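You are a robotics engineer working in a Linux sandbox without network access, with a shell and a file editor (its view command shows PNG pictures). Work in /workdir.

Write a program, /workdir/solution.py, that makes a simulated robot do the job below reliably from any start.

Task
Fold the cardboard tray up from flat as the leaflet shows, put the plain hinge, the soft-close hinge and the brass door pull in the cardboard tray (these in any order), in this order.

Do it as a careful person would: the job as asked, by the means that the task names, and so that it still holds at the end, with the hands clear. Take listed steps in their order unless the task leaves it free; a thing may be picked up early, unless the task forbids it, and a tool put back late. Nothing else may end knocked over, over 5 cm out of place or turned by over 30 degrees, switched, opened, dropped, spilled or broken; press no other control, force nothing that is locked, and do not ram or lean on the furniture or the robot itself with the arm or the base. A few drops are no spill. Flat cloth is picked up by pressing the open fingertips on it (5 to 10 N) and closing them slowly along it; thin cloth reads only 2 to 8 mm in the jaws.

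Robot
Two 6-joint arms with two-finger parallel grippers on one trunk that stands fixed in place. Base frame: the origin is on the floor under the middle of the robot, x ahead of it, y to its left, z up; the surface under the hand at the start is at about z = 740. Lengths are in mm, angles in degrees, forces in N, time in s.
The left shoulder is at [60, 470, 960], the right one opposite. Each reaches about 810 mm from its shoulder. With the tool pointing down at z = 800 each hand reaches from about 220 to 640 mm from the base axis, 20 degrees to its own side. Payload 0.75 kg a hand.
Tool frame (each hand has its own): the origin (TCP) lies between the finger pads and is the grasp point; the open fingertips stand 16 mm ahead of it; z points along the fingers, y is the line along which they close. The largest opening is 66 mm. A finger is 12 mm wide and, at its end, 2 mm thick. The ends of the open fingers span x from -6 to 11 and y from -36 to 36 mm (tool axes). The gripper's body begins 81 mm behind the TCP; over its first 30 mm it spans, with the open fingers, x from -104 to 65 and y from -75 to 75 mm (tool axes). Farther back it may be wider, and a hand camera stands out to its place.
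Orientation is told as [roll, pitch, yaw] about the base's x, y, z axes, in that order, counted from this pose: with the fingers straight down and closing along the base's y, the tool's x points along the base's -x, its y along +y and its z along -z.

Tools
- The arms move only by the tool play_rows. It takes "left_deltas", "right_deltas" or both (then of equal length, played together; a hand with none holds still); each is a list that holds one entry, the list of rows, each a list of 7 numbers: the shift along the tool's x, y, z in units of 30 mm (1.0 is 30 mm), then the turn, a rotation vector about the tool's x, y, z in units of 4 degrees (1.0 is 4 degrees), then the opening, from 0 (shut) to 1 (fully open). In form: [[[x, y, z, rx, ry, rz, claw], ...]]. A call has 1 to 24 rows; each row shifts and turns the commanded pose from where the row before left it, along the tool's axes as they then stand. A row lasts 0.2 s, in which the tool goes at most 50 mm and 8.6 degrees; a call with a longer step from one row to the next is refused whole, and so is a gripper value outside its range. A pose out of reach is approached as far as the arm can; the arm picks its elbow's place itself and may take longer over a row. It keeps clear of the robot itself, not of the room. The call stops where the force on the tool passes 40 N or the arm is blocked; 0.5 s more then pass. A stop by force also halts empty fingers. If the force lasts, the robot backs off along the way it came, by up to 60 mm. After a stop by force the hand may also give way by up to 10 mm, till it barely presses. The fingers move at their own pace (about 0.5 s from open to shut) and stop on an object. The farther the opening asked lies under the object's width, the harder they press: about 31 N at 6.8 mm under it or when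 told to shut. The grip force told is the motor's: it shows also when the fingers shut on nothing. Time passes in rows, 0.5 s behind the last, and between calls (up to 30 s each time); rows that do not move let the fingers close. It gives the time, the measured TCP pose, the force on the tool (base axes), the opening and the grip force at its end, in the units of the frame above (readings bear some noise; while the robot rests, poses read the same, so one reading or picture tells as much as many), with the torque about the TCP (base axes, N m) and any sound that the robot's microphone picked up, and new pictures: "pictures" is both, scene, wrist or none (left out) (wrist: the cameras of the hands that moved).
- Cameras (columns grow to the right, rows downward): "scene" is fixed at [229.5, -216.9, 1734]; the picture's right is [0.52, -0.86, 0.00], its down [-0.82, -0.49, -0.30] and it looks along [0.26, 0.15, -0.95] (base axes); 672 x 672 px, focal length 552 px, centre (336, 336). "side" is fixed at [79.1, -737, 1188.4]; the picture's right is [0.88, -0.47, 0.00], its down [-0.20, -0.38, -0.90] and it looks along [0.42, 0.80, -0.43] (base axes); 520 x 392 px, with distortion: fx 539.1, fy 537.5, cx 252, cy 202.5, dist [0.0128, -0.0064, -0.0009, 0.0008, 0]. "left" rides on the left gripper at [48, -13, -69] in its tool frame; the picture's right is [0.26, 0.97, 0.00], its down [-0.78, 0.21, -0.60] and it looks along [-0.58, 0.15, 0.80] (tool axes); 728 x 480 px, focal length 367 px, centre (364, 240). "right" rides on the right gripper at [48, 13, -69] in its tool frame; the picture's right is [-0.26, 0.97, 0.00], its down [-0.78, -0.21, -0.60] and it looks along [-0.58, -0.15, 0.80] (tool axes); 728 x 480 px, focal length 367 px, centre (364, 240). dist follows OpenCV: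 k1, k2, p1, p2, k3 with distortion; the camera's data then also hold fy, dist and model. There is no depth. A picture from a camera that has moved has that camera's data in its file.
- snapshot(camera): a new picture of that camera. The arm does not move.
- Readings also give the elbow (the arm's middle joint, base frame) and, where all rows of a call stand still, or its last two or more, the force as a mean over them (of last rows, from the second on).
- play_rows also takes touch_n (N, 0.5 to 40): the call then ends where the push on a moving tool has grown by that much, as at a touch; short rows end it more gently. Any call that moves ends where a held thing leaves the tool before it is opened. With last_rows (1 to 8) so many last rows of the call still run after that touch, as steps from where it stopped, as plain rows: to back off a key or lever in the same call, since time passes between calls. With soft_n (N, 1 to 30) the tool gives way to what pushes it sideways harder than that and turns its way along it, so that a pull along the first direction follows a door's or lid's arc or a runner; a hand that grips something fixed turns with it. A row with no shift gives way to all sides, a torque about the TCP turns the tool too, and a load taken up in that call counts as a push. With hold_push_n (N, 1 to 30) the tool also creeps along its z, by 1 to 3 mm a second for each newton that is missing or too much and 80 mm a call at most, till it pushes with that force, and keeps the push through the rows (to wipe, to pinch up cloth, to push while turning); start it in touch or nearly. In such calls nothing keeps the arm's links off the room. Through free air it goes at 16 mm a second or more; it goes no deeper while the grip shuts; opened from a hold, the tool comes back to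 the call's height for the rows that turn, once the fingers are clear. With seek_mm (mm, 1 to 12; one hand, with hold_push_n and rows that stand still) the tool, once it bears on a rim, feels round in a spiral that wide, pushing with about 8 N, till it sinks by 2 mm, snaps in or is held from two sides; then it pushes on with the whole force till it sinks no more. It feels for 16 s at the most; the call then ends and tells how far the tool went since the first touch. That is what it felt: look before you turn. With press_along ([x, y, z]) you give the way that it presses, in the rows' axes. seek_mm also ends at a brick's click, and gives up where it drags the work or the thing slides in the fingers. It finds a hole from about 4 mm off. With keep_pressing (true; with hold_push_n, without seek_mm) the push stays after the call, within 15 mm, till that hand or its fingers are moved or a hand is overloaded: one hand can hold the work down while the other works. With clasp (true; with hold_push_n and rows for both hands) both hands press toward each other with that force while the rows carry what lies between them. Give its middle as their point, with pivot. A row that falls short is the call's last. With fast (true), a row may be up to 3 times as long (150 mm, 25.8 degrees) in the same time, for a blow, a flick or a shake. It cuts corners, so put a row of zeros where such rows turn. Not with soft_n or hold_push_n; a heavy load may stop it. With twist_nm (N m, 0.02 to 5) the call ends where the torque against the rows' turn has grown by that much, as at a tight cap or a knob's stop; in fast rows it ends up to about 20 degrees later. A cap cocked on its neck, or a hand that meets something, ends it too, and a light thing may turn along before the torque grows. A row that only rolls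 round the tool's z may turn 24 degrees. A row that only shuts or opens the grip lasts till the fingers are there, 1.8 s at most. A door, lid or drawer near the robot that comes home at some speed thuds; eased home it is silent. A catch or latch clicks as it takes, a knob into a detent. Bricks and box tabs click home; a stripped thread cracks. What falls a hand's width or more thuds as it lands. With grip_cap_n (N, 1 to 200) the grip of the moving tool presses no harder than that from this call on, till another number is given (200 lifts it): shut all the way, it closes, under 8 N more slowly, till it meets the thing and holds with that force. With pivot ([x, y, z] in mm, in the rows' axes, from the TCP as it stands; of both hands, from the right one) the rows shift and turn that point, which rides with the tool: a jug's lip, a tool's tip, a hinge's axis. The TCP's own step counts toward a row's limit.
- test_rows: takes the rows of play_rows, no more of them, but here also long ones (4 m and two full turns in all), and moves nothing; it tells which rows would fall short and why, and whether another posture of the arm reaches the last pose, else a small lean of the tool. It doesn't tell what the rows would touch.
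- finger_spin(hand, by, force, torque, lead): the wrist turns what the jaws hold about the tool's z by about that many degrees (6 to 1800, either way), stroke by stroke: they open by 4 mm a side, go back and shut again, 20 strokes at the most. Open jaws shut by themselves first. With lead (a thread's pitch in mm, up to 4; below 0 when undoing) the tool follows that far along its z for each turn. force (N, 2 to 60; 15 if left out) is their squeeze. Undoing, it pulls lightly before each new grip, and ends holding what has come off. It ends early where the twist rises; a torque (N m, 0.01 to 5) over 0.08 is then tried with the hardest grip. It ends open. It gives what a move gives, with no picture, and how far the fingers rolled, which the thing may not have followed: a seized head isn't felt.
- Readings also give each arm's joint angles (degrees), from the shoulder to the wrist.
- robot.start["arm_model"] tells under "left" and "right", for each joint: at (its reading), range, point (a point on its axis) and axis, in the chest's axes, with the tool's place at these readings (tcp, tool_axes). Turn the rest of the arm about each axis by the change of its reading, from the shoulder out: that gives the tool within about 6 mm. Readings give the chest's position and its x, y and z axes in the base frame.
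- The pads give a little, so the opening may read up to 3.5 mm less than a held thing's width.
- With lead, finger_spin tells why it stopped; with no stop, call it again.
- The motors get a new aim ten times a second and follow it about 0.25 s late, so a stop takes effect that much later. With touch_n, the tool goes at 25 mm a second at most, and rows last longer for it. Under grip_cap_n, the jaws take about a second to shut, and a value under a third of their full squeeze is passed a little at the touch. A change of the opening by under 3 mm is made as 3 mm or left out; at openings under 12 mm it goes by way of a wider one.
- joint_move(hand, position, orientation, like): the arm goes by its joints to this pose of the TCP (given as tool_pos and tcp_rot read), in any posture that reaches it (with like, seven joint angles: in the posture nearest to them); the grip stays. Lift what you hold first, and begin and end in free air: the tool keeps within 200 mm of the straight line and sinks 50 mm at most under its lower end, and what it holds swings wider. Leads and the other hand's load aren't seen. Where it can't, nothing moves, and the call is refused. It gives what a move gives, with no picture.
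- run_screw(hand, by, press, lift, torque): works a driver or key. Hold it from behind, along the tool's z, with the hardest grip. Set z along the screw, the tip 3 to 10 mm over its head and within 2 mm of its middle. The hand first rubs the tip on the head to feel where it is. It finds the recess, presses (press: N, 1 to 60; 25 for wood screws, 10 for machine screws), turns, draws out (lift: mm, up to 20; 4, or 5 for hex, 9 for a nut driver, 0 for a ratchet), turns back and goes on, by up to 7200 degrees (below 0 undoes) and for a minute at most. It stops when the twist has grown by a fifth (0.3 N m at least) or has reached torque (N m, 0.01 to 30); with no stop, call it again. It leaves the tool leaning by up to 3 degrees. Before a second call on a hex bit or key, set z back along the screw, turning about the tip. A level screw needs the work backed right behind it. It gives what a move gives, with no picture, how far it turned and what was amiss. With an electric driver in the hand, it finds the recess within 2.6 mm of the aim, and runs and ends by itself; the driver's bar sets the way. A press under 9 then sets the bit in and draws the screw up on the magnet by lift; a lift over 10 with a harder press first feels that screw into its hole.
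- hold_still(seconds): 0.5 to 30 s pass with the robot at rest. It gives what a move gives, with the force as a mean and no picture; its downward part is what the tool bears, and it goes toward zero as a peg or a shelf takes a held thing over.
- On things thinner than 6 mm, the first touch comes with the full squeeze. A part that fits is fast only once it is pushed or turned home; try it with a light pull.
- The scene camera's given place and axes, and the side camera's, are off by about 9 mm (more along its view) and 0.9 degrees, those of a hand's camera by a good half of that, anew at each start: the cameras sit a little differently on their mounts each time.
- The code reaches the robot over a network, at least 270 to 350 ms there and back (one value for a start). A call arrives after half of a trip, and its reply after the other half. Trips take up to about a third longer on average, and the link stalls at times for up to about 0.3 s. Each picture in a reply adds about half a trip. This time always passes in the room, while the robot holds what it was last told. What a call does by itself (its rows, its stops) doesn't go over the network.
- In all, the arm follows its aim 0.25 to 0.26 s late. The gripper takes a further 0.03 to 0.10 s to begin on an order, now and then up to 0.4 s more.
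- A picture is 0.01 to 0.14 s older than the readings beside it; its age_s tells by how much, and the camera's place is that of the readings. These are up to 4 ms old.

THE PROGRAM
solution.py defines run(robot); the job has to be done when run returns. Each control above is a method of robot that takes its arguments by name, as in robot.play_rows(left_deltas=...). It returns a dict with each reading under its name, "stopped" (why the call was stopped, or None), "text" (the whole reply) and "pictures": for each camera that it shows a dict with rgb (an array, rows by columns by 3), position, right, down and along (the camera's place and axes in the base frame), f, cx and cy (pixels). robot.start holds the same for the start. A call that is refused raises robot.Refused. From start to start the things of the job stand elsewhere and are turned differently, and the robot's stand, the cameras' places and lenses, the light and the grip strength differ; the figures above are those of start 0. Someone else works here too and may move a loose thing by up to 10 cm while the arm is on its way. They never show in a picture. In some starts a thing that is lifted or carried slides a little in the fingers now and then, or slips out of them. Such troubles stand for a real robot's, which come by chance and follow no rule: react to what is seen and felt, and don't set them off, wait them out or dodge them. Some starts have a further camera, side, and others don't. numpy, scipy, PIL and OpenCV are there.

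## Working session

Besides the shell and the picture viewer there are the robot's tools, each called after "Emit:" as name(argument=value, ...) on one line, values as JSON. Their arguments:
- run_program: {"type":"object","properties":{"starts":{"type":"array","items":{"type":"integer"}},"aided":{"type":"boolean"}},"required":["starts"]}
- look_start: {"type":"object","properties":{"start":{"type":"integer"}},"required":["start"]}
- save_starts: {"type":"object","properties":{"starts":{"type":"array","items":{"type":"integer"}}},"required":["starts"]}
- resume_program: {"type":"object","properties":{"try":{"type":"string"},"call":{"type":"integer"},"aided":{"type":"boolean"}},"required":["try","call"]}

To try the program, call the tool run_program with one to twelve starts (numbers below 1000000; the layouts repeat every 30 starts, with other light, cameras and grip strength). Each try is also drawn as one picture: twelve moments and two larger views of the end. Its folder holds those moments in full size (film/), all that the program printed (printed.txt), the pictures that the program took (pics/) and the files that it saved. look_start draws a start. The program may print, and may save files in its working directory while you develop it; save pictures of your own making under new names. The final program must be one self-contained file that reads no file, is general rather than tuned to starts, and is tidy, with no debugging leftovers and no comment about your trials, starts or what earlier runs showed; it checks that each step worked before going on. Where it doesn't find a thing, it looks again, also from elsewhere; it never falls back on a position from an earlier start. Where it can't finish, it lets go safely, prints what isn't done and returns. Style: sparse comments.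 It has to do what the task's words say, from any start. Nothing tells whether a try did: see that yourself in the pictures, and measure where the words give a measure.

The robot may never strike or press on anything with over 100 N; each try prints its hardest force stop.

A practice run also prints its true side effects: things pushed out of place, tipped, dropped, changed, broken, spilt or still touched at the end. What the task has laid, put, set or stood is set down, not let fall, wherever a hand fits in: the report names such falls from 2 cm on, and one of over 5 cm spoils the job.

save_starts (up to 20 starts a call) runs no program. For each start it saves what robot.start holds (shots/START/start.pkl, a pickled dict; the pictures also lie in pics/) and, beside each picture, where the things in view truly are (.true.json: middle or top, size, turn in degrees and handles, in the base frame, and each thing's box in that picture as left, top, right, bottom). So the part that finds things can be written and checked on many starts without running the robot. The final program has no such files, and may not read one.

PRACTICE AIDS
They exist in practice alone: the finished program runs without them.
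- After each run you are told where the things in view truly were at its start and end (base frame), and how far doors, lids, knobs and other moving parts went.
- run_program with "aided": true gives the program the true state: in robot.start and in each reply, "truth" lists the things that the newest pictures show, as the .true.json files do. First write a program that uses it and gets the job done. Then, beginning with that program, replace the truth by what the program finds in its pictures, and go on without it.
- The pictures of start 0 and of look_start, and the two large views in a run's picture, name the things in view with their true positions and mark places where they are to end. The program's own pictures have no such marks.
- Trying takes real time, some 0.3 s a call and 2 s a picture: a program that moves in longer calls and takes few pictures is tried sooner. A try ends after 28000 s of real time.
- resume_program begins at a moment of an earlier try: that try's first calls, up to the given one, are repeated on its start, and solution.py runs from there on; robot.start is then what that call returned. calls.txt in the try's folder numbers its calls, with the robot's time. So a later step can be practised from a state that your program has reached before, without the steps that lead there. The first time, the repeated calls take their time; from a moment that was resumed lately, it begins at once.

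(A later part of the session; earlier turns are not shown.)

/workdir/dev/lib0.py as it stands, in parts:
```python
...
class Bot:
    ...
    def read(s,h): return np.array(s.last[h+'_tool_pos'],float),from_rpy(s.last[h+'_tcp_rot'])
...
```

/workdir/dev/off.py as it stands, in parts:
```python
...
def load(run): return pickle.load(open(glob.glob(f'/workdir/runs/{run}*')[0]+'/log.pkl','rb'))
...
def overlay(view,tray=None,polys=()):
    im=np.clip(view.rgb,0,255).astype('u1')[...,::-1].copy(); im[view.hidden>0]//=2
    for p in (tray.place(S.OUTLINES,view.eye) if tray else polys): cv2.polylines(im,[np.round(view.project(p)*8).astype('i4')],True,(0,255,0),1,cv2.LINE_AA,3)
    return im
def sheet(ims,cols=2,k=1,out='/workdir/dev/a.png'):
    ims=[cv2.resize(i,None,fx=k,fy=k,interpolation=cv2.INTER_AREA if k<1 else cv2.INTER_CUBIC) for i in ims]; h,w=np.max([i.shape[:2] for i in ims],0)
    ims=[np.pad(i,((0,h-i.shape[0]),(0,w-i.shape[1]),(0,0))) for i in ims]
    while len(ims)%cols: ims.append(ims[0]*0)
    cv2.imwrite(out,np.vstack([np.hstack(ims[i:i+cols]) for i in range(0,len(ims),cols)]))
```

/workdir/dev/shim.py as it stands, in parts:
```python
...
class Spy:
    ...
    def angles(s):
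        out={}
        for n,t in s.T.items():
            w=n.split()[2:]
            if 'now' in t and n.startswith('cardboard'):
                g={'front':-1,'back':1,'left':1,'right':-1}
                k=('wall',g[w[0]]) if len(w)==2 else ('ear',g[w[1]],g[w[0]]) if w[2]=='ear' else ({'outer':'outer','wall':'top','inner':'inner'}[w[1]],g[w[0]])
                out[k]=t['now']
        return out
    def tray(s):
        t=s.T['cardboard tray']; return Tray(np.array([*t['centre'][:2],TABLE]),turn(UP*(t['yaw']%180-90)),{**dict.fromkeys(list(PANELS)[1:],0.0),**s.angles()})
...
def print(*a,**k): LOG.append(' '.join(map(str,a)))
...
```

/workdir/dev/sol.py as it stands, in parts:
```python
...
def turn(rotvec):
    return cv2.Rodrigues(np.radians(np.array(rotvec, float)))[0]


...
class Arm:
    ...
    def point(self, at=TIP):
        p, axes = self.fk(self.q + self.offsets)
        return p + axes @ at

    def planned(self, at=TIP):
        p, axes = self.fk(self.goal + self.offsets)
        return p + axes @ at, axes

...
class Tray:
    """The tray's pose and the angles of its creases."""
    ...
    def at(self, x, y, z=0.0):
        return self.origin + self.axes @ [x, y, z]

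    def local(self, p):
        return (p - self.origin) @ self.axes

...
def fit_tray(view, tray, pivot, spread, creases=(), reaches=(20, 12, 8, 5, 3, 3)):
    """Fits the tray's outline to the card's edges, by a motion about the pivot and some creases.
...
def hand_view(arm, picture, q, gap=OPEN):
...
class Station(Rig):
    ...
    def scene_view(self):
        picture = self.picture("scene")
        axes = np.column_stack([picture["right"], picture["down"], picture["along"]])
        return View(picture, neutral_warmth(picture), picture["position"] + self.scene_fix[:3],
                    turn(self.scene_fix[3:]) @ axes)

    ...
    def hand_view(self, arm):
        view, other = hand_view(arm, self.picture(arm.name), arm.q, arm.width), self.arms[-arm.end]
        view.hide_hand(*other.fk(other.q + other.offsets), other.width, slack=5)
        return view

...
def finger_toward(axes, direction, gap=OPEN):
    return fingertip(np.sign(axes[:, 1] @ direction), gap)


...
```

```bash
cd /workdir/runs; grep -v "left the tool" 068_start120/log.txt | cut -c1-170 | sed -n '1,20p;48,120p'
```

```text
locate 3 s1.00 [419.6 -22.7] -14.0 e[3.6 0.3]
locate 41 s1.00 [419.6 -22.7] -14.0 e[3.6 0.3]
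== m41 calibrate() True
locate 43 s1.00 [410.8 -20.9] -13.7 e[-5.2  2.1]
  stock 43 h(396,-288,66)e(-7,1,1)z10 p(524,352,22)e(-4,0,0)z14 h(566,-288,-136)e(-5,2,2)z14
  seen 45 0.70 h(398,-288,66)e(-5,1,1)z10
  take 48 [-0.6  0.4  5.2] w 16.3 21.8 lean 0
  held 49 plain [-7.2 -1.3 -5.3] tilt 0 w 16.2
locate 54 s1.00 [410.7 -21. ] -13.7 e[-5.3  2. ]
  stock 54 p(524,352,22)e(-4,0,0)z14 h(398,-350,0)e(-7,2,1)z10 h(566,-288,-136)e(-5,2,2)z14
  seen 57 0.75 h(566,-288,-138)e(-5,2,0)z14
  take 60 [-2.1  1.1  2. ] w 0.0 17.3 lean 0
make_room: the fingers hold nothing
== m61 make_room() False
locate 64 s1.00 [410.7 -21. ] -13.7 e[-5.3  2. ]
  stock 64 p(524,352,22)e(-4,0,0)z14 h(574,-196,-144)e(-6,2,-1)z14 h(398,-350,0)e(-7,2,1)z10
  seen 67 0.72 h(576,-196,-144)e(-4,2,-1)z14
  take 70 [-1.3 -1.1  0.9] w 16.3 22.0 lean 0
  held 71 soft- [ -4.9  -4.5 -13. ] tilt 1 w 16.3
locate 76 s1.00 [410.7 -21. ] -13.7 e[-5.3  2. ]
look+1 189 s0.88 [ 4.3 -1.1 -0.2] -0.3 w-85/85 w+83/84 e-+93/94 e++93/92
== m191 fold_ears(1,) True
look-1 193 s0.93 [ 5.5 -1.4 -0.4] -0.5 w-86/87 w+83/84 e--0/-11
look-1 196 s0.91 [ 5.3 -1.5 -0.1] -0.5 w-85/87 w+83/84 e--0/-11
look-1 206 s0.97 [ 6.  -2.2  0.1] -0.5 w-86/88 w+83/84 e--93/93
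look-1 215 s0.96 [ 4.1 -1.6 -0.6] -0.1 w-86/88 w+83/84 e--93/93 e+-94/92
== m217 fold_ears(-1,) True
look+1 219 s0.98 [ 5.4 -0.9 -0.2] 0.3 w-86/88 w+84/84 e-+93/94 e++92/92
look+1 222 s0.95 [ 5.3 -1.  -0. ] 0.4 w-85/88 w+84/84 e-+93/94 e++92/92
look+1 230 s0.99 [ 5.  -0.9  0.3] 0.1 w-85/88 w+83/84 e-+93/94 e++91/92 t+5/2 i+7/14
look+1 237 s0.92 [5.8 3.1 0.1] 0.1 w-87/88 w+82/84 e-+93/94 e++91/89 o+46/50 t+8/52 i+64/17
look+1 267 s0.95 [ 4.1  0.1 -0.2] -0.7 w-87/88 w+83/84 e-+93/90 e++91/89 o+51/51 t+28/58 i+68/36
close_end: the outer crease stands at only 51 degrees
== m268 close_end(1,) False
locate 270 s0.99 [396.9   2.9] -8.4 e[-6.1  0.9]
look+1 272 s0.96 [ 4.8 -0.5 -0.2] -0.7 w-87/88 w+82/84 e-+93/90 e++91/89 o+51/51 t+28/58 i+67/36
look-1 274 s0.95 [ 6.4 -1.1 -1.2] -0.6 w-86/88 w+83/84 e--93/93 e+-94/92
== m274 look_over() True
locate 276 s0.99 [397.1   2.7] -8.4 e[-5.9  0.7]
  stock 276 p(524,352,22)e(-4,0,0)z14 h(398,-350,0)e(-7,2,1)z10 h(544,-406,-144)e(-6,2,0)z14
== m276 make_room() True
look+1 278 s0.94 [ 4.9 -0.7 -0.2] -0.7 w-88/88 w+82/84 e-+93/90 e++92/89 o+51/51 t+28/58 i+67/36
look+1 281 s0.96 [ 4.4  0.1 -0.1] -0.6 w-87/88 w+82/84 e-+93/90 e++92/89 o+50/51 t+28/58 i+67/36
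look+1 312 s0.94 [ 4.8 -0.4 -0. ] 0.0 w-86/88 w+84/84 e-+93/90 e++92/88 o+51/52 t+0/59 i+30/42
close_end: the outer crease stands at only 51 degrees
== m313 close_end(1,) False
locate 315 s0.83 [402.9  17.1] -5.6 e[-6.1  2.1]
look+1 317 s0.95 [ 6.3 -4.6 -0.4] 0.1 w-87/88 w+84/84 e-+93/90 e++92/88 o+53/52 t+0/59 i+30/42
look-1 319 s0.77 [ 4.9 -1.9 -1.4] 0.1 w-86/88 w+83/84 e--93/92 e+-94/92
== m319 look_over() True
locate 321 s0.83 [402.9  17.1] -5.6 e[-6.1  2.1]
  stock 321 p(524,352,22)e(-4,0,0)z14 h(398,-350,0)e(-7,2,1)z10 h(544,-406,-144)e(-6,2,0)z14
locate 329 s0.83 [404.5  -1.7] -6.7 e[-6.5  1.3]
  stock 329 p(524,352,22)e(-4,0,0)z14 h(398,-350,0)e(-7,2,1)z10 h(544,-406,-144)e(-6,2,0)z14
== m329 make_room() True
look+1 331 s0.95 [ 4.9 -2.1 -0.3] -0.2 w-86/88 w+84/84 e-+93/90 e++92/88 o+51/50 t+0/58 i+30/41
look+1 334 s0.91 [ 5.5 -0.5 -0. ] -0.0 w-86/88 w+83/84 e-+93/90 e++92/88 o+50/50 t+0/58 i+30/41
close_end: the inner wall did not go down
== m338 close_end(1,) False
locate 341 s0.80 [407.3 -10.1] -8.9 e[-5.7  1.9]
look+1 343 s0.91 [ 5.6 -0.7  0. ] -0.4 w-88/88 w+83/84 e-+79/94 e++76/92 o+51/52 t+30/59 i+71/42
look-1 345 s0.94 [ 5.1 -1.6 -1. ] -0.3 w-87/88 w+83/84 e--93/92 e+-94/92 i-2/0
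== m345 look_over() True
locate 347 s0.99 [407.3 -10.7] -9.0 e[-5.7  1.3]
  stock 347 p(524,352,22)e(-4,0,0)z14 h(398,-350,0)e(-7,2,1)z10 h(544,-406,-144)e(-6,2,0)z14
locate 355 s0.98 [404.8   2.6] -8.0 e[-6.2  1.6]
  stock 355 p(524,352,22)e(-4,0,0)z14 h(398,-350,0)e(-7,2,1)z10 h(544,-406,-144)e(-6,2,0)z14
== m355 make_room() True
look+1 357 s0.97 [ 6.  -0.7 -0.2] -0.2 w-87/88 w+82/84 e-+77/94 e++73/92 o+49/49 t+29/58 i+70/41
look+1 360 s0.95 [ 6.5 -2.2  0. ] -0.2 w-88/88 w+81/84 e-+78/94 e++74/92 o+50/49 t+28/58 i+69/41
look+1 391 s0.96 [ 4.  -0.8 -0.3] -0.9 w-88/88 w+82/84 e-+80/90 e++76/88 o+51/52 t+32/59 i+72/47
close_end: the outer crease stands at only 51 degrees
== m392 close_end(1,) False
locate 394 s0.99 [410.6  12.7] -6.5 e[-5.4  1.7]
look+1 396 s0.97 [ 4.6 -0.9 -0.3] -0.8 w-88/88 w+82/84 e-+81/90 e++77/88 o+51/52 t+32/59 i+72/47
look-1 398 s0.85 [ 6.4 -1.5  0.4] -0.8 w-85/88 w+83/84 e--93/92 e+-95/91 t--4/1
== m398 look_over() True
locate 400 s0.99 [410.5  12.6] -6.5 e[-5.5  1.6]
  stock 400 p(524,352,22)e(-4,0,0)z14 h(398,-350,0)e(-7,2,1)z10 h(544,-406,-144)e(-6,2,0)z14
locate 408 s1.00 [405.    0.2] -7.6 e[-6.   2.2]
  stock 408 p(524,352,22)e(-4,0,0)z14 h(398,-350,0)e(-7,2,1)z10 h(544,-406,-144)e(-6,2,0)z14
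== m408 make_room() True
look+1 410 s0.99 [ 6.8 -0.1  0.2] 0.2 w-86/88 w+82/84 e-+81/90 e++77/88 o+48/50 t+32/58 i+72/47
look+1 413 s1.00 [ 7.  -0.6  0. ] 0.2 w-86/88 w+82/84 e-+81/90 e++77/88 o+49/50 t+32/58 i+71/47
look+1 444 s0.96 [ 5.6 -1.1 -0.6] 0.1 w-86/88 w+84/85 e-+83/90 e++81/90 o+88/89 t+15/86 i+66/83
== m444 close_end(1,) True
look-1 446 s0.91 [ 4.  -1.3  2.2] 0.1 w-84/88 w+82/85 e--93/92 e+-96/91 o-3/0 t--5/1
look-1 449 s0.99 [ 3.8 -1.3 -0.3] 0.1 w-86/88 w+84/85 e--93/92 e+-96/91 t--4/1 i-4/0
look-1 457 s0.97 [ 4.  -1.1 -0.7] 0.2 w-86/88 w+84/85 e--93/92 e+-97/91 i-21/17
look-1 464 s0.98 [ 3.5  2.6 -0.1] 0.2 w-86/88 w+83/85 e--93/92 e+-97/88 o-50/46 t-4/14 i-64/58
  > heard: click, click
look-1 494 s0.85 [ 4.3 -0.8 -0.8] -0.1 w-87/88 w+85/87 e--93/90 e+-97/90 o-90/90 t-88/87 i-92/92
== m494 close_end(-1,) True
```

```bash
cd /workdir/dev; cat off.py; ls ../runs/068_start136 | head -30; ls ../runs/068_start136/pics | wc -l
```

```text
"""Replays logged pictures offline."""
import pickle,cv2,glob,numpy as np,sol as S
np.set_printoptions(precision=1,suppress=True,linewidth=200)
def load(run): return pickle.load(open(glob.glob(f'/workdir/runs/{run}*')[0]+'/log.pkl','rb'))
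def pic(l): p=dict(l['pic']); p['rgb']=cv2.imdecode(p['png'],1); return p
def job(l,cls=None,widths=(66,66)):
    j=object.__new__(cls or S.Folder); j.arms={}
    for e,w in zip((1,-1),widths):
        a=j.arms[e]=object.__new__(S.Arm); a.end=e; a.name='left' if e>0 else 'right'; a.shoulder=np.array([60,470*e,960.])
        a.offsets,a.mount,a.neutral=l['cal'][e]; a.q=a.goal=l['q'][e]; a.width=a.gap=l.get('w',{}).get(e,w)
    j.tray=S.Tray(*l['tray']); j.scene_fix=l['fix']; j.picture=lambda c:pic(l); j.ready=j.move=j.stow=lambda *a,**k:None
    return j
def overlay(view,tray=None,polys=()):
    im=np.clip(view.rgb,0,255).astype('u1')[...,::-1].copy(); im[view.hidden>0]//=2
    for p in (tray.place(S.OUTLINES,view.eye) if tray else polys): cv2.polylines(im,[np.round(view.project(p)*8).astype('i4')],True,(0,255,0),1,cv2.LINE_AA,3)
    return im
def sheet(ims,cols=2,k=1,out='/workdir/dev/a.png'):
    ims=[cv2.resize(i,None,fx=k,fy=k,interpolation=cv2.INTER_AREA if k<1 else cv2.INTER_CUBIC) for i in ims]; h,w=np.max([i.shape[:2] for i in ims],0)
    ims=[np.pad(i,((0,h-i.shape[0]),(0,w-i.shape[1]),(0,0))) for i in ims]
    while len(ims)%cols: ims.append(ims[0]*0)
    cv2.imwrite(out,np.vstack([np.hstack(ims[i:i+cols]) for i in range(0,len(ims),cols)]))
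calls.txt
film
film.png
log.pkl
log.txt
m129.pkl
m141.pkl
m153.pkl
m179.pkl
m195.pkl
m201.pkl
m211.pkl
m221.pkl
m227.pkl
m237.pkl
m247.pkl
m253.pkl
m255.pkl
m265.pkl
m271.pkl
m281.pkl
m291.pkl
m297.pkl
m299.pkl
m309.pkl
m315.pkl
m325.pkl
m335.pkl
m341.pkl
m343.pkl
308
```

```bash
cd /workdir/runs; grep -v "left the tool" 068_start120/log.txt | cut -c1-170 | sed -n '121,175p'
```

```text
locate 496 s0.68 [400.8  -4. ] -6.3 e[-5.2  3. ]
  stock 496 p(524,352,22)e(-4,0,0)z14 h(398,-350,0)e(-7,2,1)z10 h(544,-406,-144)e(-6,2,0)z14
  seen 498 0.82 p(522,352,22)e(-6,0,0)z14
  take 501 [-1.3  1.2  8.4] w 10.0 22.1 lean 0
locate 503 s0.69 [400.9  -4. ] -6.5 e[-5.1  3. ]
  held 504 brass [-5.7 -0.4 -3.2] tilt 1 w 9.9
== m509 pack() True
locate 512 s0.68 [400.7  -3.9] -6.4 e[-5.3  3.1]
  stock 512 p(402,-4,-6)e(-4,1,0)z16 h(398,-350,0)e(-7,2,1)z10 h(544,-406,-144)e(-6,2,0)z14
  seen 514 0.69 h(400,-350,-2)e(-5,2,-1)z10
  take 517 [-0.8  0.   6.8] w 16.3 22.1 lean 0
locate 519 s0.69 [400.8  -3.9] -6.4 e[-5.2  3.1]
  held 520 plain [-6.1 -1.4 -2. ] tilt 1 w 16.2
== m524 pack() True
locate 527 s0.68 [400.8  -3.9] -6.3 e[-5.2  3.1]
  stock 527 h(396,-52,-6)e(-5,3,0)z12 p(400,-2,-6)e(-6,3,0)z16 h(544,-406,-144)e(-6,2,0)z14
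  seen 529 0.77 h(544,-408,-144)e(-6,0,0)z14
  take 534 [-2.9  0.3  5.9] w 16.9 20.1 lean 0
locate 536 s0.68 [400.8  -3.8] -6.4 e[-5.2  3.2]
  held 537 soft- [-7.8 -1.7 -6.4] tilt 10 w 16.8
== m542 pack() True
locate 545 s0.68 [400.8  -4. ] -6.4 e[-5.2  3. ]
  stock 545 h(396,-52,-6)e(-5,3,0)z12 p(400,-2,-6)e(-6,3,0)z16 h(412,48,172)e(-3,4,-3)z16
locate 547 s0.68 [400.7  -4. ] -6.3 e[-5.3  3. ]
look+1 549 s0.96 [ 6.2 -1.1 -0.1] 0.1 w-96/88 w+85/87 e-+83/89 e++75/88 o+49/50 t+35/58 i+72/50
look-1 551 s0.86 [ 4.4 -0.9 -0.3] 0.1 w-86/88 w+86/87 e--93/90 e+-97/90 o-90/90 t-88/87 i-92/92
== m551 look_over() True
locate 553 s0.98 [400.6  -4.7] -6.6 e[-5.4  2.3]
  stock 553 h(396,-52,-6)e(-5,3,0)z12 p(400,-2,-6)e(-6,3,0)z16 h(412,48,172)e(-3,4,-3)z16
look+1 555 s0.99 [ 6.  -0.6 -0.1] 0.1 w-86/88 w+85/87 e-+83/89 e++75/88 o+49/50 t+35/58 i+72/50
look+1 558 s0.98 [ 6.2 -1.6 -0.1] 0.1 w-87/88 w+85/87 e-+83/89 e++76/88 o+50/50 t+35/58 i+72/50
close_end: the inner wall did not go down
== m563 close_end(1,) False
locate 566 s0.65 [404.3  23.7] -7.5 e[-2.7 30.7]
look+1 568 s0.92 [ 6.3 -3.  -0.7] -0.1 w-86/88 w+87/87 e-+82/89 e++82/89 o+90/52 t+40/59 i+131/51
look-1 570 s0.95 [ 8.   2.3 -3.2] 0.0 w-90/88 w+86/87 e--93/90 e+-97/90 o-90/90 t-88/87 i-92/92
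== m570 look_over() True
locate 572 s0.71 [405.   24.5] -7.3 e[-2.  31.5]
  stock 572 h(396,-68,-4)e(-4,3,0)z12 p(402,-4,-6)e(-4,1,0)z16 h(412,48,172)e(-4,4,-2)z16
locate 574 s0.71 [405.   24.5] -7.3 e[-2.  31.5]
  stock 574 h(396,-68,-4)e(-4,3,0)z12 p(402,-4,-6)e(-4,1,0)z16 h(412,48,172)e(-4,4,-2)z16
  seen 577 0.89 p(408,-4,-6)e(2,1,0)z16
  take 582 [ 0.  -3.6  8. ] w 9.0 21.8 lean 0
  held 584 brass [ 1.6 -1.6 -9.4] tilt 1 w 9.0
== m588 pack() True
locate 590 s0.72 [405.1  24.5] -7.3 e[-1.9 31.5]
  stock 590 h(396,-68,-4)e(-4,3,0)z12 p(390,-352,176)e(-7,0,0)z14 h(412,48,172)e(-4,4,-2)z16
  seen 593 0.84 h(396,-68,-4)e(-4,3,0)z12
  take 598 [-3.  -1.1  5.9] w 16.2 21.5 lean 0
  held 600 plain [-7.6 -1.8 -7.1] tilt 1 w 16.2
== m604 pack() True
locate 606 s0.69 [398.2 -15.9] -5.6 e[-5.8  2.1]
  stock 606 p(392,-352,176)e(-5,0,0)z14 h(378,-430,-6)e(-7,2,-1)z10 h(408,38,174)e(-5,3,-1)z16
  seen 608 0.87 p(390,-352,176)e(-7,0,0)z14
  take 611 [-0.2 -0.9  9.1] w 11.6 21.6 lean 0
```

```bash
cd /workdir/dev; cat > o20.py <<'E'
import sys; from off import *
L=load(sys.argv[1]); ns=list(map(int,sys.argv[2:])); ims=[]
for l in L:
    if l['n'] in ns:
        j=job(l); 
        v=j.scene_view() if l['cam']=='scene' else j.hand_view(j.arms[1 if l['cam']=='left' else -1])
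        im=overlay(v,j.tray); cv2.putText(im,str(l['n']),(5,20),0,0.7,(0,255,255),2); ims.append(im)
sheet(ims,2,0.9)
E
python3 o20.py 068_start136 104 112 151 184 194 216
```

```text
(no output)
```

View /workdir/dev/a.png

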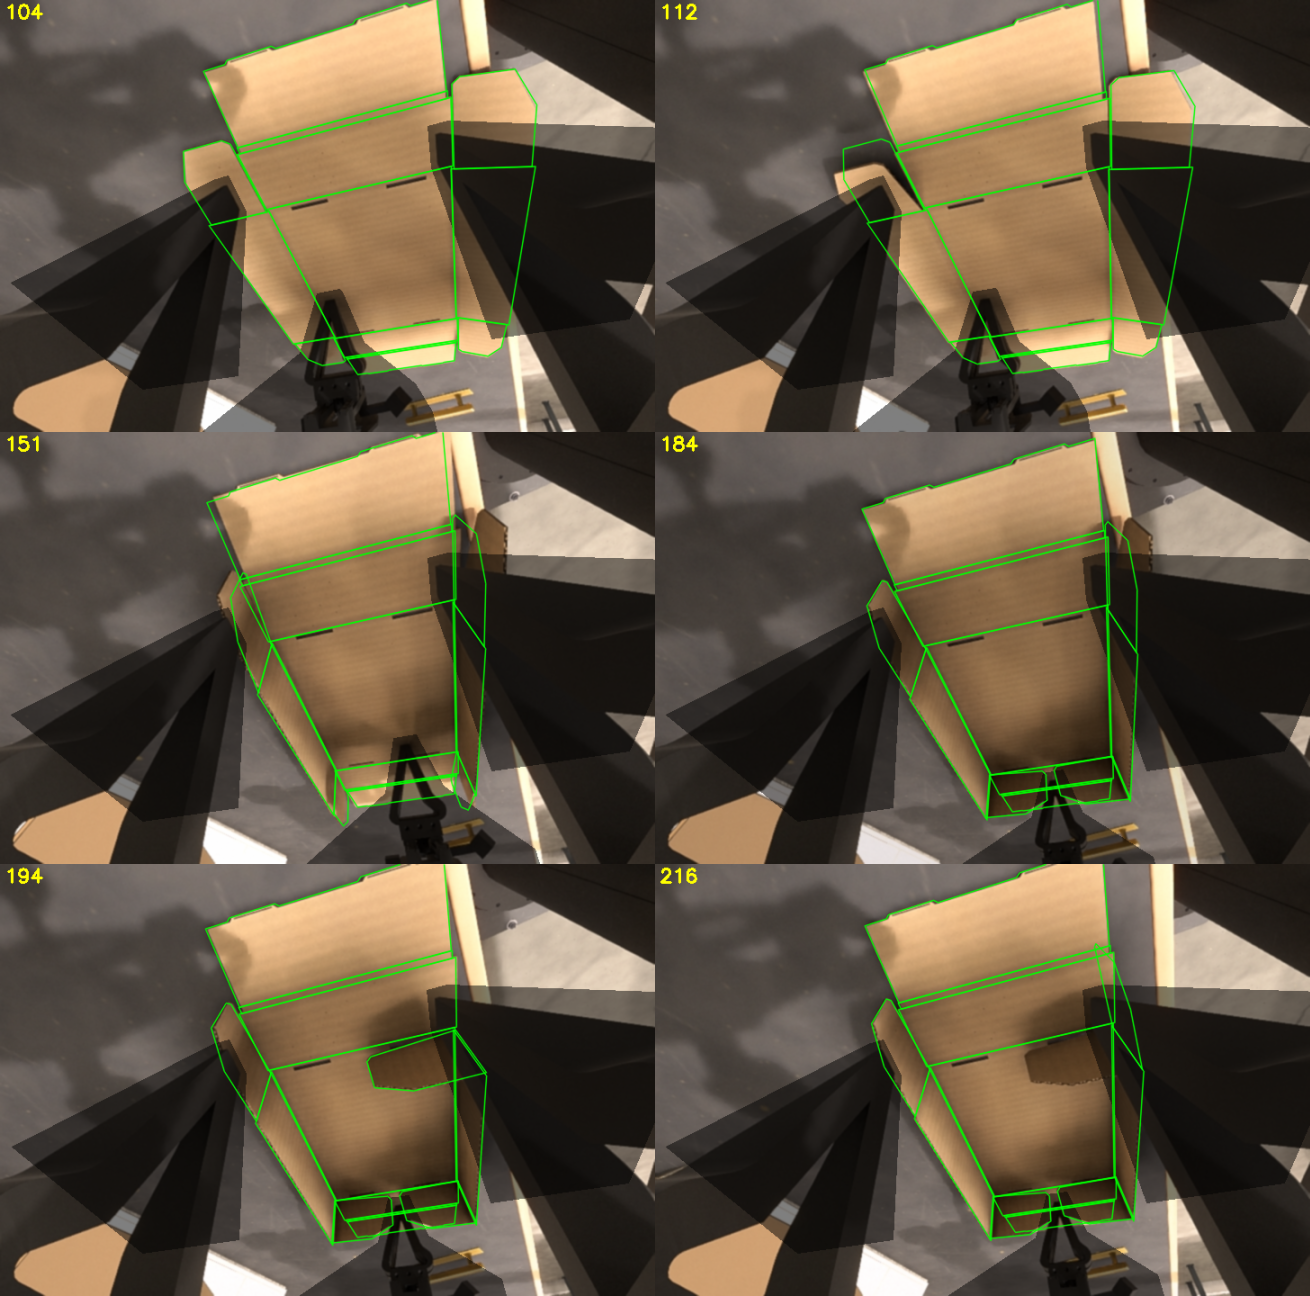

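```bash
cd /workdir/runs; for r in 068_start1{31,28,41,44,21} 059_start{5,17,20} 057_start{13,15,21,24}; do echo "-- $r"; grep -B1 -A1 "heard" $r/log.txt | grep -v "^--\|left the tool" | cut -c1-150; done; grep "heard" 068_start146/log.txt | head; grep -c . 068_start146/calls.txt; sed -n '204,234p' 068_start146/calls.txt | cut -c1-200
```

```text
-- 068_start131
  > heard: click, click
look+1 334 s0.92 [ 2.  -3.1  0.3] 0.7 w-86/87 w+86/87 e-+93/92 e++95/92 o+90/0 t+88/1 i+92/0
  > heard: click, click
look-1 386 s0.96 [-2.  -2.4 -0.5] 0.9 w-88/89 w+87/89 e--93/90 e+-92/90 o-90/90 t-88/86 i-92/93
-- 068_start128
  > heard: click, click
look+1 251 s0.92 [-7.3  0.6  0.1] -0.7 w-87/88 w+85/87 e-+93/90 e++90/90 o+89/90 t+88/87 i+92/92
  > heard: click, click
look-1 288 s0.99 [-3.4  1.7  0.1] -0.2 w-88/89 w+88/89 e--93/90 e+-92/90 o-90/90 t-88/87 i-92/92
-- 068_start141
  > heard: click, click
look+1 245 s0.95 [ 1.2  0.1 -0.4] -0.1 w-86/88 w+86/87 e-+93/90 e++93/90 o+90/90 t+88/90 i+92/89
  > heard: click, click
look-1 282 s0.96 [ 1.2 -0.1 -0.1] 0.2 w-88/89 w+87/89 e--93/90 e+-95/90 o-89/90 t-88/86 i-92/93
-- 068_start144
  > heard: click, click
look+1 264 s0.87 [ 0.6  1.8 -0.7] 0.3 w-87/88 w+86/87 e-+93/90 e++91/90 o+90/90 t+88/86 i+92/93
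  > heard: click, click
look-1 301 s0.97 [ 0.3  1.1 -0.8] 0.4 w-88/89 w+87/89 e--93/90 e+-93/90 o-89/90 t-88/86 i-92/93
-- 068_start121
  > heard: click, click
look+1 253 s0.91 [-5.7 -4.3 -0.4] -0.2 w-87/88 w+86/87 e-+93/90 e++92/90 o+90/90 t+88/95 i+92/84
  > heard: click, click
look-1 306 s0.94 [-4.1 -4.8 -0.2] -0.4 w-88/89 w+87/89 e--93/90 e+-93/90 o-90/90 t-88/86 i-92/93
-- 059_start5
  > heard: click, click
look+1 259 s0.87 [-3.2  3.4 -0.8] -0.4 w-86/88 w+86/87 e-+93/90 e++93/90 o+90/90 t+88/86 i+92/93
  > heard: click, click
look-1 296 s0.99 [-2.   3.3 -0.7] -0.2 w-89/89 w+87/89 e--93/90 e+-95/90 o-89/90 t-88/86 i-92/93
-- 059_start17
  > heard: click, click
look+1 269 s0.98 [ 9.8 -3.9 -1. ] 0.6 w-86/87 w+86/87 e-+93/90 e++94/90 o+89/89 t+88/88 i+92/91
  > heard: click, click
look-1 306 s1.00 [ 4.1 -5.5 -0.2] 0.3 w-87/89 w+88/89 e--93/90 e+-94/90 o-90/90 t-88/88 i-92/92
-- 059_start20
  > heard: click, click
look+1 262 s0.98 [-0.9 -3.3  0.2] 0.3 w-86/87 w+86/87 e-+93/90 e++92/90 o+90/90 t+88/94 i+92/85
  > heard: click, click
look-1 306 s0.97 [-3.6 -3.5 -0.5] 0.5 w-88/89 w+88/89 e--93/90 e+-93/90 o-89/90 t-88/87 i-92/92
-- 057_start13
  > heard: click, click
look+1 231 s0.90 [-0.9  4.5  0. ] -0.8 w-86/88 w+86/87 e-+93/90 e++92/90 o+89/90 t+88/95 i+92/84
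  > heard: click, click
look-1 268 s0.96 [ 1.9  3.2 -0.4] -0.8 w-87/89 w+88/89 e--93/90 e+-93/90 o-90/90 t-88/86 i-92/93
-- 057_start15
  > heard: click, click
look+1 273 s0.97 [ 3.5  0.6 -0.7] -0.3 w-86/87 w+86/87 e-+93/90 e++92/90 o+89/90 t+88/86 i+92/93
  > heard: click, click
look-1 310 s0.99 [ 6.4 -0.4 -0.9] -0.6 w-88/89 w+87/89 e--93/90 e+-96/90 o-90/90 t-88/87 i-92/92
-- 057_start21
  > heard: click, click
look+1 239 s0.98 [-0.9 -1.4 -0.1] -0.2 w-87/88 w+86/87 e-+93/90 e++93/90 o+90/90 t+88/88 i+92/91
  > heard: click, click
look-1 283 s0.96 [ 1.7 -0.2  0.2] -0.5 w-88/89 w+87/89 e--93/90 e+-93/90 o-90/90 t-88/86 i-92/93
-- 057_start24
  > heard: click, click
look+1 238 s0.97 [-0.   2.6 -0.3] -0.1 w-87/89 w+85/87 e-+93/90 e++94/90 o+90/90 t+88/87 i+92/92
  > heard: click, click
look-1 291 s0.95 [-2.   1.5 -1.1] 0.3 w-88/89 w+87/89 e--93/90 e+-93/90 o-90/90 t-88/86 i-92/93
  > heard: click, click
3163
204 595.5 s play_rows
205 601.9 s play_rows
206 603.1 s play_rows
207 608.9 s play_rows
208 610.6 s play_rows
209 612.3 s play_rows
210 612.7 s snapshot
211 614.8 s play_rows
212 616.7 s play_rows
213 618.8 s play_rows
214 620.5 s play_rows
215 622.9 s play_rows
216 624.0 s play_rows
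217 624.5 s snapshot
218 626.6 s play_rows
219 628.3 s play_rows
220 630.4 s play_rows
221 632.1 s play_rows
222 634.8 s play_rows
223 635.9 s play_rows
224 636.2 s snapshot
225 638.2 s play_rows
226 639.9 s play_rows
227 642.0 s play_rows
228 643.8 s play_rows
229 646.6 s play_rows
230 648.5 s play_rows
231 650.7 s play_rows
232 654.6 s play_rows
233 655.0 s snapshot
234 657.4 s play_rows
```

```bash
cd /workdir/dev; python3 - <<'E'
from off import *
for r,a,b in (('068_start146',203,234),('068_start120',237,268)):
    print([(l['n'],l['cam']) for l in load(r) if a<=l['n']<=b])
E
grep "take" ../runs/068_start146/log.txt | head -3
```

```text
[(203, 'left'), (210, 'right'), (217, 'right'), (224, 'right'), (233, 'left')]
[(237, 'left'), (244, 'right'), (251, 'right'), (258, 'right'), (267, 'left')]
  take 1559 [-0.5  1.9  6.8] w 9.5 33.3 lean 0
  take 1573 [-2.5  1.1  5.7] w 16.1 32.7 lean 0
  take 1588 [-0.7  0.6  4.9] w 16.4 31.6 lean 0
```

```bash
cd /workdir/dev; python3 - <<'E'
s=open('shim.py').read()
s=s.replace("""                g={'front':-1,'back':1,'left':1,'right':-1}
""","""                f=1 if s.T['cardboard tray']['yaw']<0 else -1
                g={'front':-f,'back':f,'left':f,'right':-f}
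""")
open('shim.py','w').write(s)
E
cat > o21.py <<'E'
import sys; from off import *
def angles(T):
    out={}; f=1 if T['cardboard tray']['yaw']<0 else -1; g={'front':-f,'back':f,'left':f,'right':-f}
    for n,t in T.items():
        w=n.split()[2:]
        if 'now' in t and n.startswith('cardboard'):
            k=('wall',g[w[0]]) if len(w)==2 else ('ear',g[w[1]],g[w[0]]) if w[2]=='ear' else ({'outer':'outer','wall':'top','inner':'inner'}[w[1]],g[w[0]])
            out[k]=t['now']
    return out
def true_tray(T):
    t=T['cardboard tray']; return S.Tray(np.array([*t['centre'][:2],740.]),S.turn(S.UP*(t['yaw']%180-90)),{**dict.fromkeys(list(S.PANELS)[1:],0.0),**angles(T)})
if __name__=='__main__':
  for r in sys.argv[1:]:
    print('--',r); k=0
    for l in load(r):
        if l['cam']!='scene' and l['tag']=='' and l['n']>150 and any(l['tray'][2]['inner',e]==131 for e in (1,-1)):
            e=-1 if l['cam']=='left' else 1; j=job(l); A=angles(l['T']); t=true_tray(l['T']); a=j.arms[e]; h=j.arms[-e]
            v=j.hand_view(h); ridge=j.tray.at(-53,e*103,56)
            seen,share,_=S.fit_tray(v,j.tray,ridge,S.SPREAD,[('wall',-1)]); found=j.tray.local(seen.at(*j.tray.local(ridge)))-j.tray.local(ridge)
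            shift=j.tray.local(t.at(-53,e*103,56))-j.tray.local(ridge)
            f=S.finger_toward(a.planned()[1],-j.tray.y*e,a.width); L=lambda p:t.local(p)*[1,e,1]
            print(l['n'],e,[A.get((c,e)) for c in('outer','top','inner')],f's{share:.2f} found',found*[1,e,1],'true',shift*[1,e,1],'in',L(a.point(f)),'out',L(a.point(f*[1,-1,1])),a.width)
            k+=1
            if k>11: break
E
python3 o21.py 068_start146 068_start120 068_start1{31,28,41,44,21} 059_start{5,17,20}
```

```text
-- 068_start146
210 1 [89.2, 99.3, 64.1] s0.89 found [4.2 3.  0.4] true [1.8 0.9 0. ] in [49.2 93.6 31. ] out [ 49.2 105.9  31. ] 12.3
217 1 [89.2, 99.3, 64.1] s0.93 found [4.4 2.4 0.2] true [1.8 0.9 0. ] in [49.3 93.3 30.8] out [ 49.3 106.   30.8] 12.7
224 1 [89.2, 99.4, 64.0] s0.93 found [1.1 3.4 0.3] true [-0.3  1.6  0. ] in [48.4 93.5 30.8] out [ 48.3 106.2  30.7] 12.7
255 1 [89.1, 93.8, 71.6] s0.94 found [5.2 0.5 0.3] true [ 2.9 -0.9 -0.1] in [42.8 94.7 30.2] out [ 42.9 106.7  30.2] 12.0
262 1 [89.1, 93.8, 71.7] s0.94 found [5.  2.2 0.3] true [ 2.9 -0.9 -0.1] in [43.2 94.2 29.9] out [ 43.1 106.5  29.8] 12.3
269 1 [89.1, 93.8, 71.7] s0.97 found [5.2 3.  0.4] true [ 2.9 -0.9 -0.1] in [43.1 94.2 29.7] out [ 43.1 106.5  29.6] 12.3
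300 1 [89.1, 89.6, 77.5] s0.95 found [5.6 0.6 0.2] true [ 2.4 -1.4 -0.2] in [42.2 95.  30.6] out [ 42.3 106.3  30.6] 11.3
307 1 [89.3, 88.7, 78.5] s0.00 found [0. 0. 0.] true [ 2.4 -1.4 -0.2] in [42.7 94.8 30.5] out [ 42.7 106.   30.5] 11.2
314 1 [89.1, 89.4, 77.9] s0.94 found [6.  2.  0.3] true [ 2.4 -1.4 -0.2] in [42.7 94.8 30.5] out [ 42.7 106.   30.5] 11.2
353 1 [89.1, 89.6, 77.5] s0.92 found [5.  1.3 0.2] true [ 2.2 -0.5 -0. ] in [45.3 95.  31.7] out [ 45.3 106.1  31.7] 11.1
360 1 [89.1, 89.6, 77.6] s0.92 found [4.7 1.6 0.3] true [ 2.2 -0.5 -0. ] in [45.3 95.  31.8] out [ 45.3 106.1  31.7] 11.1
367 1 [89.1, 89.4, 77.8] s0.89 found [4.6 1.4 0.2] true [ 2.2 -0.5 -0. ] in [45.  95.3 31.6] out [ 45.  106.4  31.6] 11.1
-- 068_start120
244 1 [89.3, 100.3, 62.6] s0.97 found [4.5 7.  0.5] true [9.8 2.4 0.1] in [39.6 94.5 32.3] out [ 39.4 107.2  32.2] 12.7
251 1 [89.3, 100.4, 62.6] s0.97 found [4.7 7.8 0.9] true [9.8 2.4 0.1] in [39.7 94.3 31.5] out [ 39.5 107.4  31.4] 13.1
258 1 [89.2, 100.6, 62.4] s0.98 found [1.7 8.4 0.7] true [6.8 2.3 0.1] in [39.  93.3 29. ] out [ 38.8 107.1  29. ] 13.8
289 1 [89.2, 96.4, 68.1] s0.97 found [6.  4.4 0.3] true [10.  -1.1 -0.1] in [35.4 93.7 28.8] out [ 35.4 106.8  28.8] 13.1
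296 1 [89.2, 95.1, 69.9] s0.94 found [6.  5.2 0.5] true [10.  -1.1 -0.1] in [35.8 93.6 28.3] out [ 35.7 106.8  28.2] 13.2
303 1 [89.2, 95.1, 69.9] s0.93 found [5.7 5.9 0.6] true [ 9.8 -0.1 -0.1] in [35.6 93.4 28.1] out [ 35.5 106.6  28. ] 13.2
368 1 [89.1, 90.2, 76.7] s0.82 found [4.9 2.7 0.4] true [ 9.6 -2.3  0. ] in [35.9 95.5 29.7] out [ 35.7 107.4  29.7] 11.9
375 1 [89.1, 90.2, 76.8] s0.76 found [5.  2.7 0.5] true [ 8.8 -3.1  0. ] in [36.7 94.6 29.1] out [ 36.8 106.8  29. ] 12.2
382 1 [89.1, 89.8, 77.3] s0.86 found [5.4 9.1 0.7] true [9.9 3.1 0. ] in [36.  94.8 28.1] out [ 36.  107.2  28.1] 12.4
421 1 [89.1, 86.5, 82.1] s0.86 found [5.4 4.4 0.5] true [10.8 -0.2  0. ] in [38.3 95.9 31.5] out [ 38.1 106.9  31.5] 11.0
428 1 [89.5, 85.2, 83.4] s0.90 found [5.4 3.6 1.3] true [ 8.9 -1.1  0. ] in [40.3 94.7 30.3] out [ 40.2 106.   30.2] 11.3
435 1 [89.1, 85.8, 83.0] s0.89 found [2.1 6.1 0.8] true [6.7 0.6 0. ] in [39.5 95.1 30. ] out [ 39.4 106.4  30. ] 11.3
-- 068_start131
324 1 [90.5, 41.8, 129.4] s0.97 found [4.4 0.9 0.1] true [ 4.5 -2.6 -0.1] in [ 43.4 100.2  27.1] out [ 43.1 109.8  27.1] 9.6
362 -1 [90.5, 39.3, 130.8] s0.95 found [ 1.5  1.2 -0.8] true [-0.3  2.3 -0.1] in [50.  93.2 29.2] out [ 50.1 102.8  29.2] 9.6
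370 -1 [89.7, 56.1, 115.9] s0.91 found [-1.7 -0.4 -0.8] true [-3.2  0.6 -0.1] in [49.5 95.3 26.3] out [ 49.6 101.2  26.3] 5.9
377 -1 [90.0, 57.2, 118.4] s0.96 found [-6.4  1.3 -0.7] true [-8.   2.4 -0.1] in [51.  94.7 24.4] out [ 51.3 103.1  24.4] 8.4
-- 068_start128
241 1 [90.5, 39.8, 130.4] s0.98 found [ 3.3  0.5 -1.2] true [-2.3  0.9 -0.3] in [49.1 94.9 28.9] out [ 49.1 104.6  28.9] 9.7
279 -1 [90.5, 42.2, 129.3] s0.93 found [ 3.1  2.6 -0.8] true [-1.9 -0.1 -0. ] in [50.8 98.3 28.5] out [ 50.6 107.7  28.6] 9.4
-- 068_start141
236 1 [90.5, 42.4, 129.1] s0.94 found [ 3.1  0.9 -0.1] true [ 1.4 -1.3 -0.3] in [43.1 96.1 27.9] out [ 43.1 105.5  27.9] 9.4
273 -1 [90.5, 41.5, 129.8] s0.96 found [ 2.2  1.4 -0.9] true [ 2.6 -0.8 -0.4] in [44.9 96.9 29. ] out [ 44.8 106.3  29. ] 9.4
-- 068_start144
254 1 [90.5, 35.6, 132.4] s0.98 found [-0.8 -2.1  0.2] true [ 1.8 -2.6 -0.3] in [44.4 94.1 33.6] out [ 44.4 103.8  33.5] 9.7
292 -1 [90.5, 37.4, 131.7] s0.96 found [1.3 3.1 0.8] true [ 2.6 -1.9 -0.3] in [45.8 98.1 30.5] out [ 45.7 108.   30.6] 9.9
-- 068_start121
244 1 [90.5, 43.5, 128.7] s0.94 found [ 0.2 -2.3 -2.1] true [-2.1 -5.3  0. ] in [ 49.3 100.9  30.4] out [ 49.2 109.7  30.4] 8.8
282 -1 [90.5, 41.5, 129.9] s0.90 found [3.1 1.5 0.8] true [-2.7  2.8 -0.4] in [51.5 92.8 27.1] out [ 51.5 102.   27. ] 9.2
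290 -1 [89.7, 59.1, 113.4] s0.88 found [-2.5  0.7  1.1] true [-8.6  1.6 -0.4] in [51.8 94.2 25.2] out [ 51.9 100.3  25.2] 6.1
297 -1 [90.0, 54.3, 119.5] s0.00 found [ 0. -0.  0.] true [-10.5   4.3  -0.4] in [51.1 93.4 22.4] out [ 51.1 102.9  22.5] 9.5
-- 059_start5
236 1 [90.5, 40.1, 130.7] s0.91 found [0.8 3.7 0. ] true [-2.9  5.  -0.1] in [48.1 92.4 27.1] out [ 48.2 102.1  27.1] 9.7
243 1 [90.3, 46.3, 125.9] s0.97 found [-0.7  4.2 -0.6] true [-3.9  4.8 -0.1] in [48.6 93.8 27.1] out [ 48.7 100.1  27.1] 6.3
250 1 [90.4, 47.5, 126.9] s0.95 found [-0.9  3.1 -0.7] true [-3.7  3.8 -0.1] in [48.8 93.6 27. ] out [ 48.9 102.   27. ] 8.4
287 -1 [90.5, 45.4, 128.5] s0.98 found [-1.5  2.9  1.1] true [-1.3 -2.7 -0.1] in [ 47.5 100.1  27.6] out [ 47.5 108.3  27.6] 8.2
-- 059_start17
259 1 [90.5, 42.4, 129.6] s0.97 found [ 0.9 -1.9 -0.1] true [10.  -7.8 -0.1] in [ 32.9 100.7  27.3] out [ 32.8 110.   27.2] 9.3
296 -1 [90.5, 37.8, 131.6] s0.92 found [-1.1  5.8  0.8] true [ 6.9  1.8 -0.1] in [40.9 90.  30.4] out [41.  99.6 30.4] 9.6
-- 059_start20
253 1 [90.5, 41.0, 129.7] s0.98 found [ 4.   0.9 -0.3] true [ 0.9 -2.7  0. ] in [45.9 99.2 29.4] out [ 45.9 108.4  29.3] 9.2
290 -1 [90.5, 42.9, 129.1] s0.96 found [-0.5 -2.5 -0.5] true [-1.6  0.7 -0.1] in [47.7 94.  27.9] out [ 47.8 103.2  27.9] 9.2
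297 -1 [90.2, 51.7, 123.2] s0.95 found [-0.9  0.7 -0.3] true [-3.   3.1 -0.1] in [48.8 94.5 26. ] out [ 48.9 102.7  26.1] 8.2
```

```bash
cd /workdir/dev; python3 o20.py 068_start146 210 217 224 233; cp a.png b.png;  python3 o20.py 068_start120 244 251 258 267; python3 -c "
import cv2,numpy as np; cv2.imwrite('a.png',np.vstack([cv2.imread('b.png'),cv2.imread('a.png')]))"
```

```text
(no output)
```

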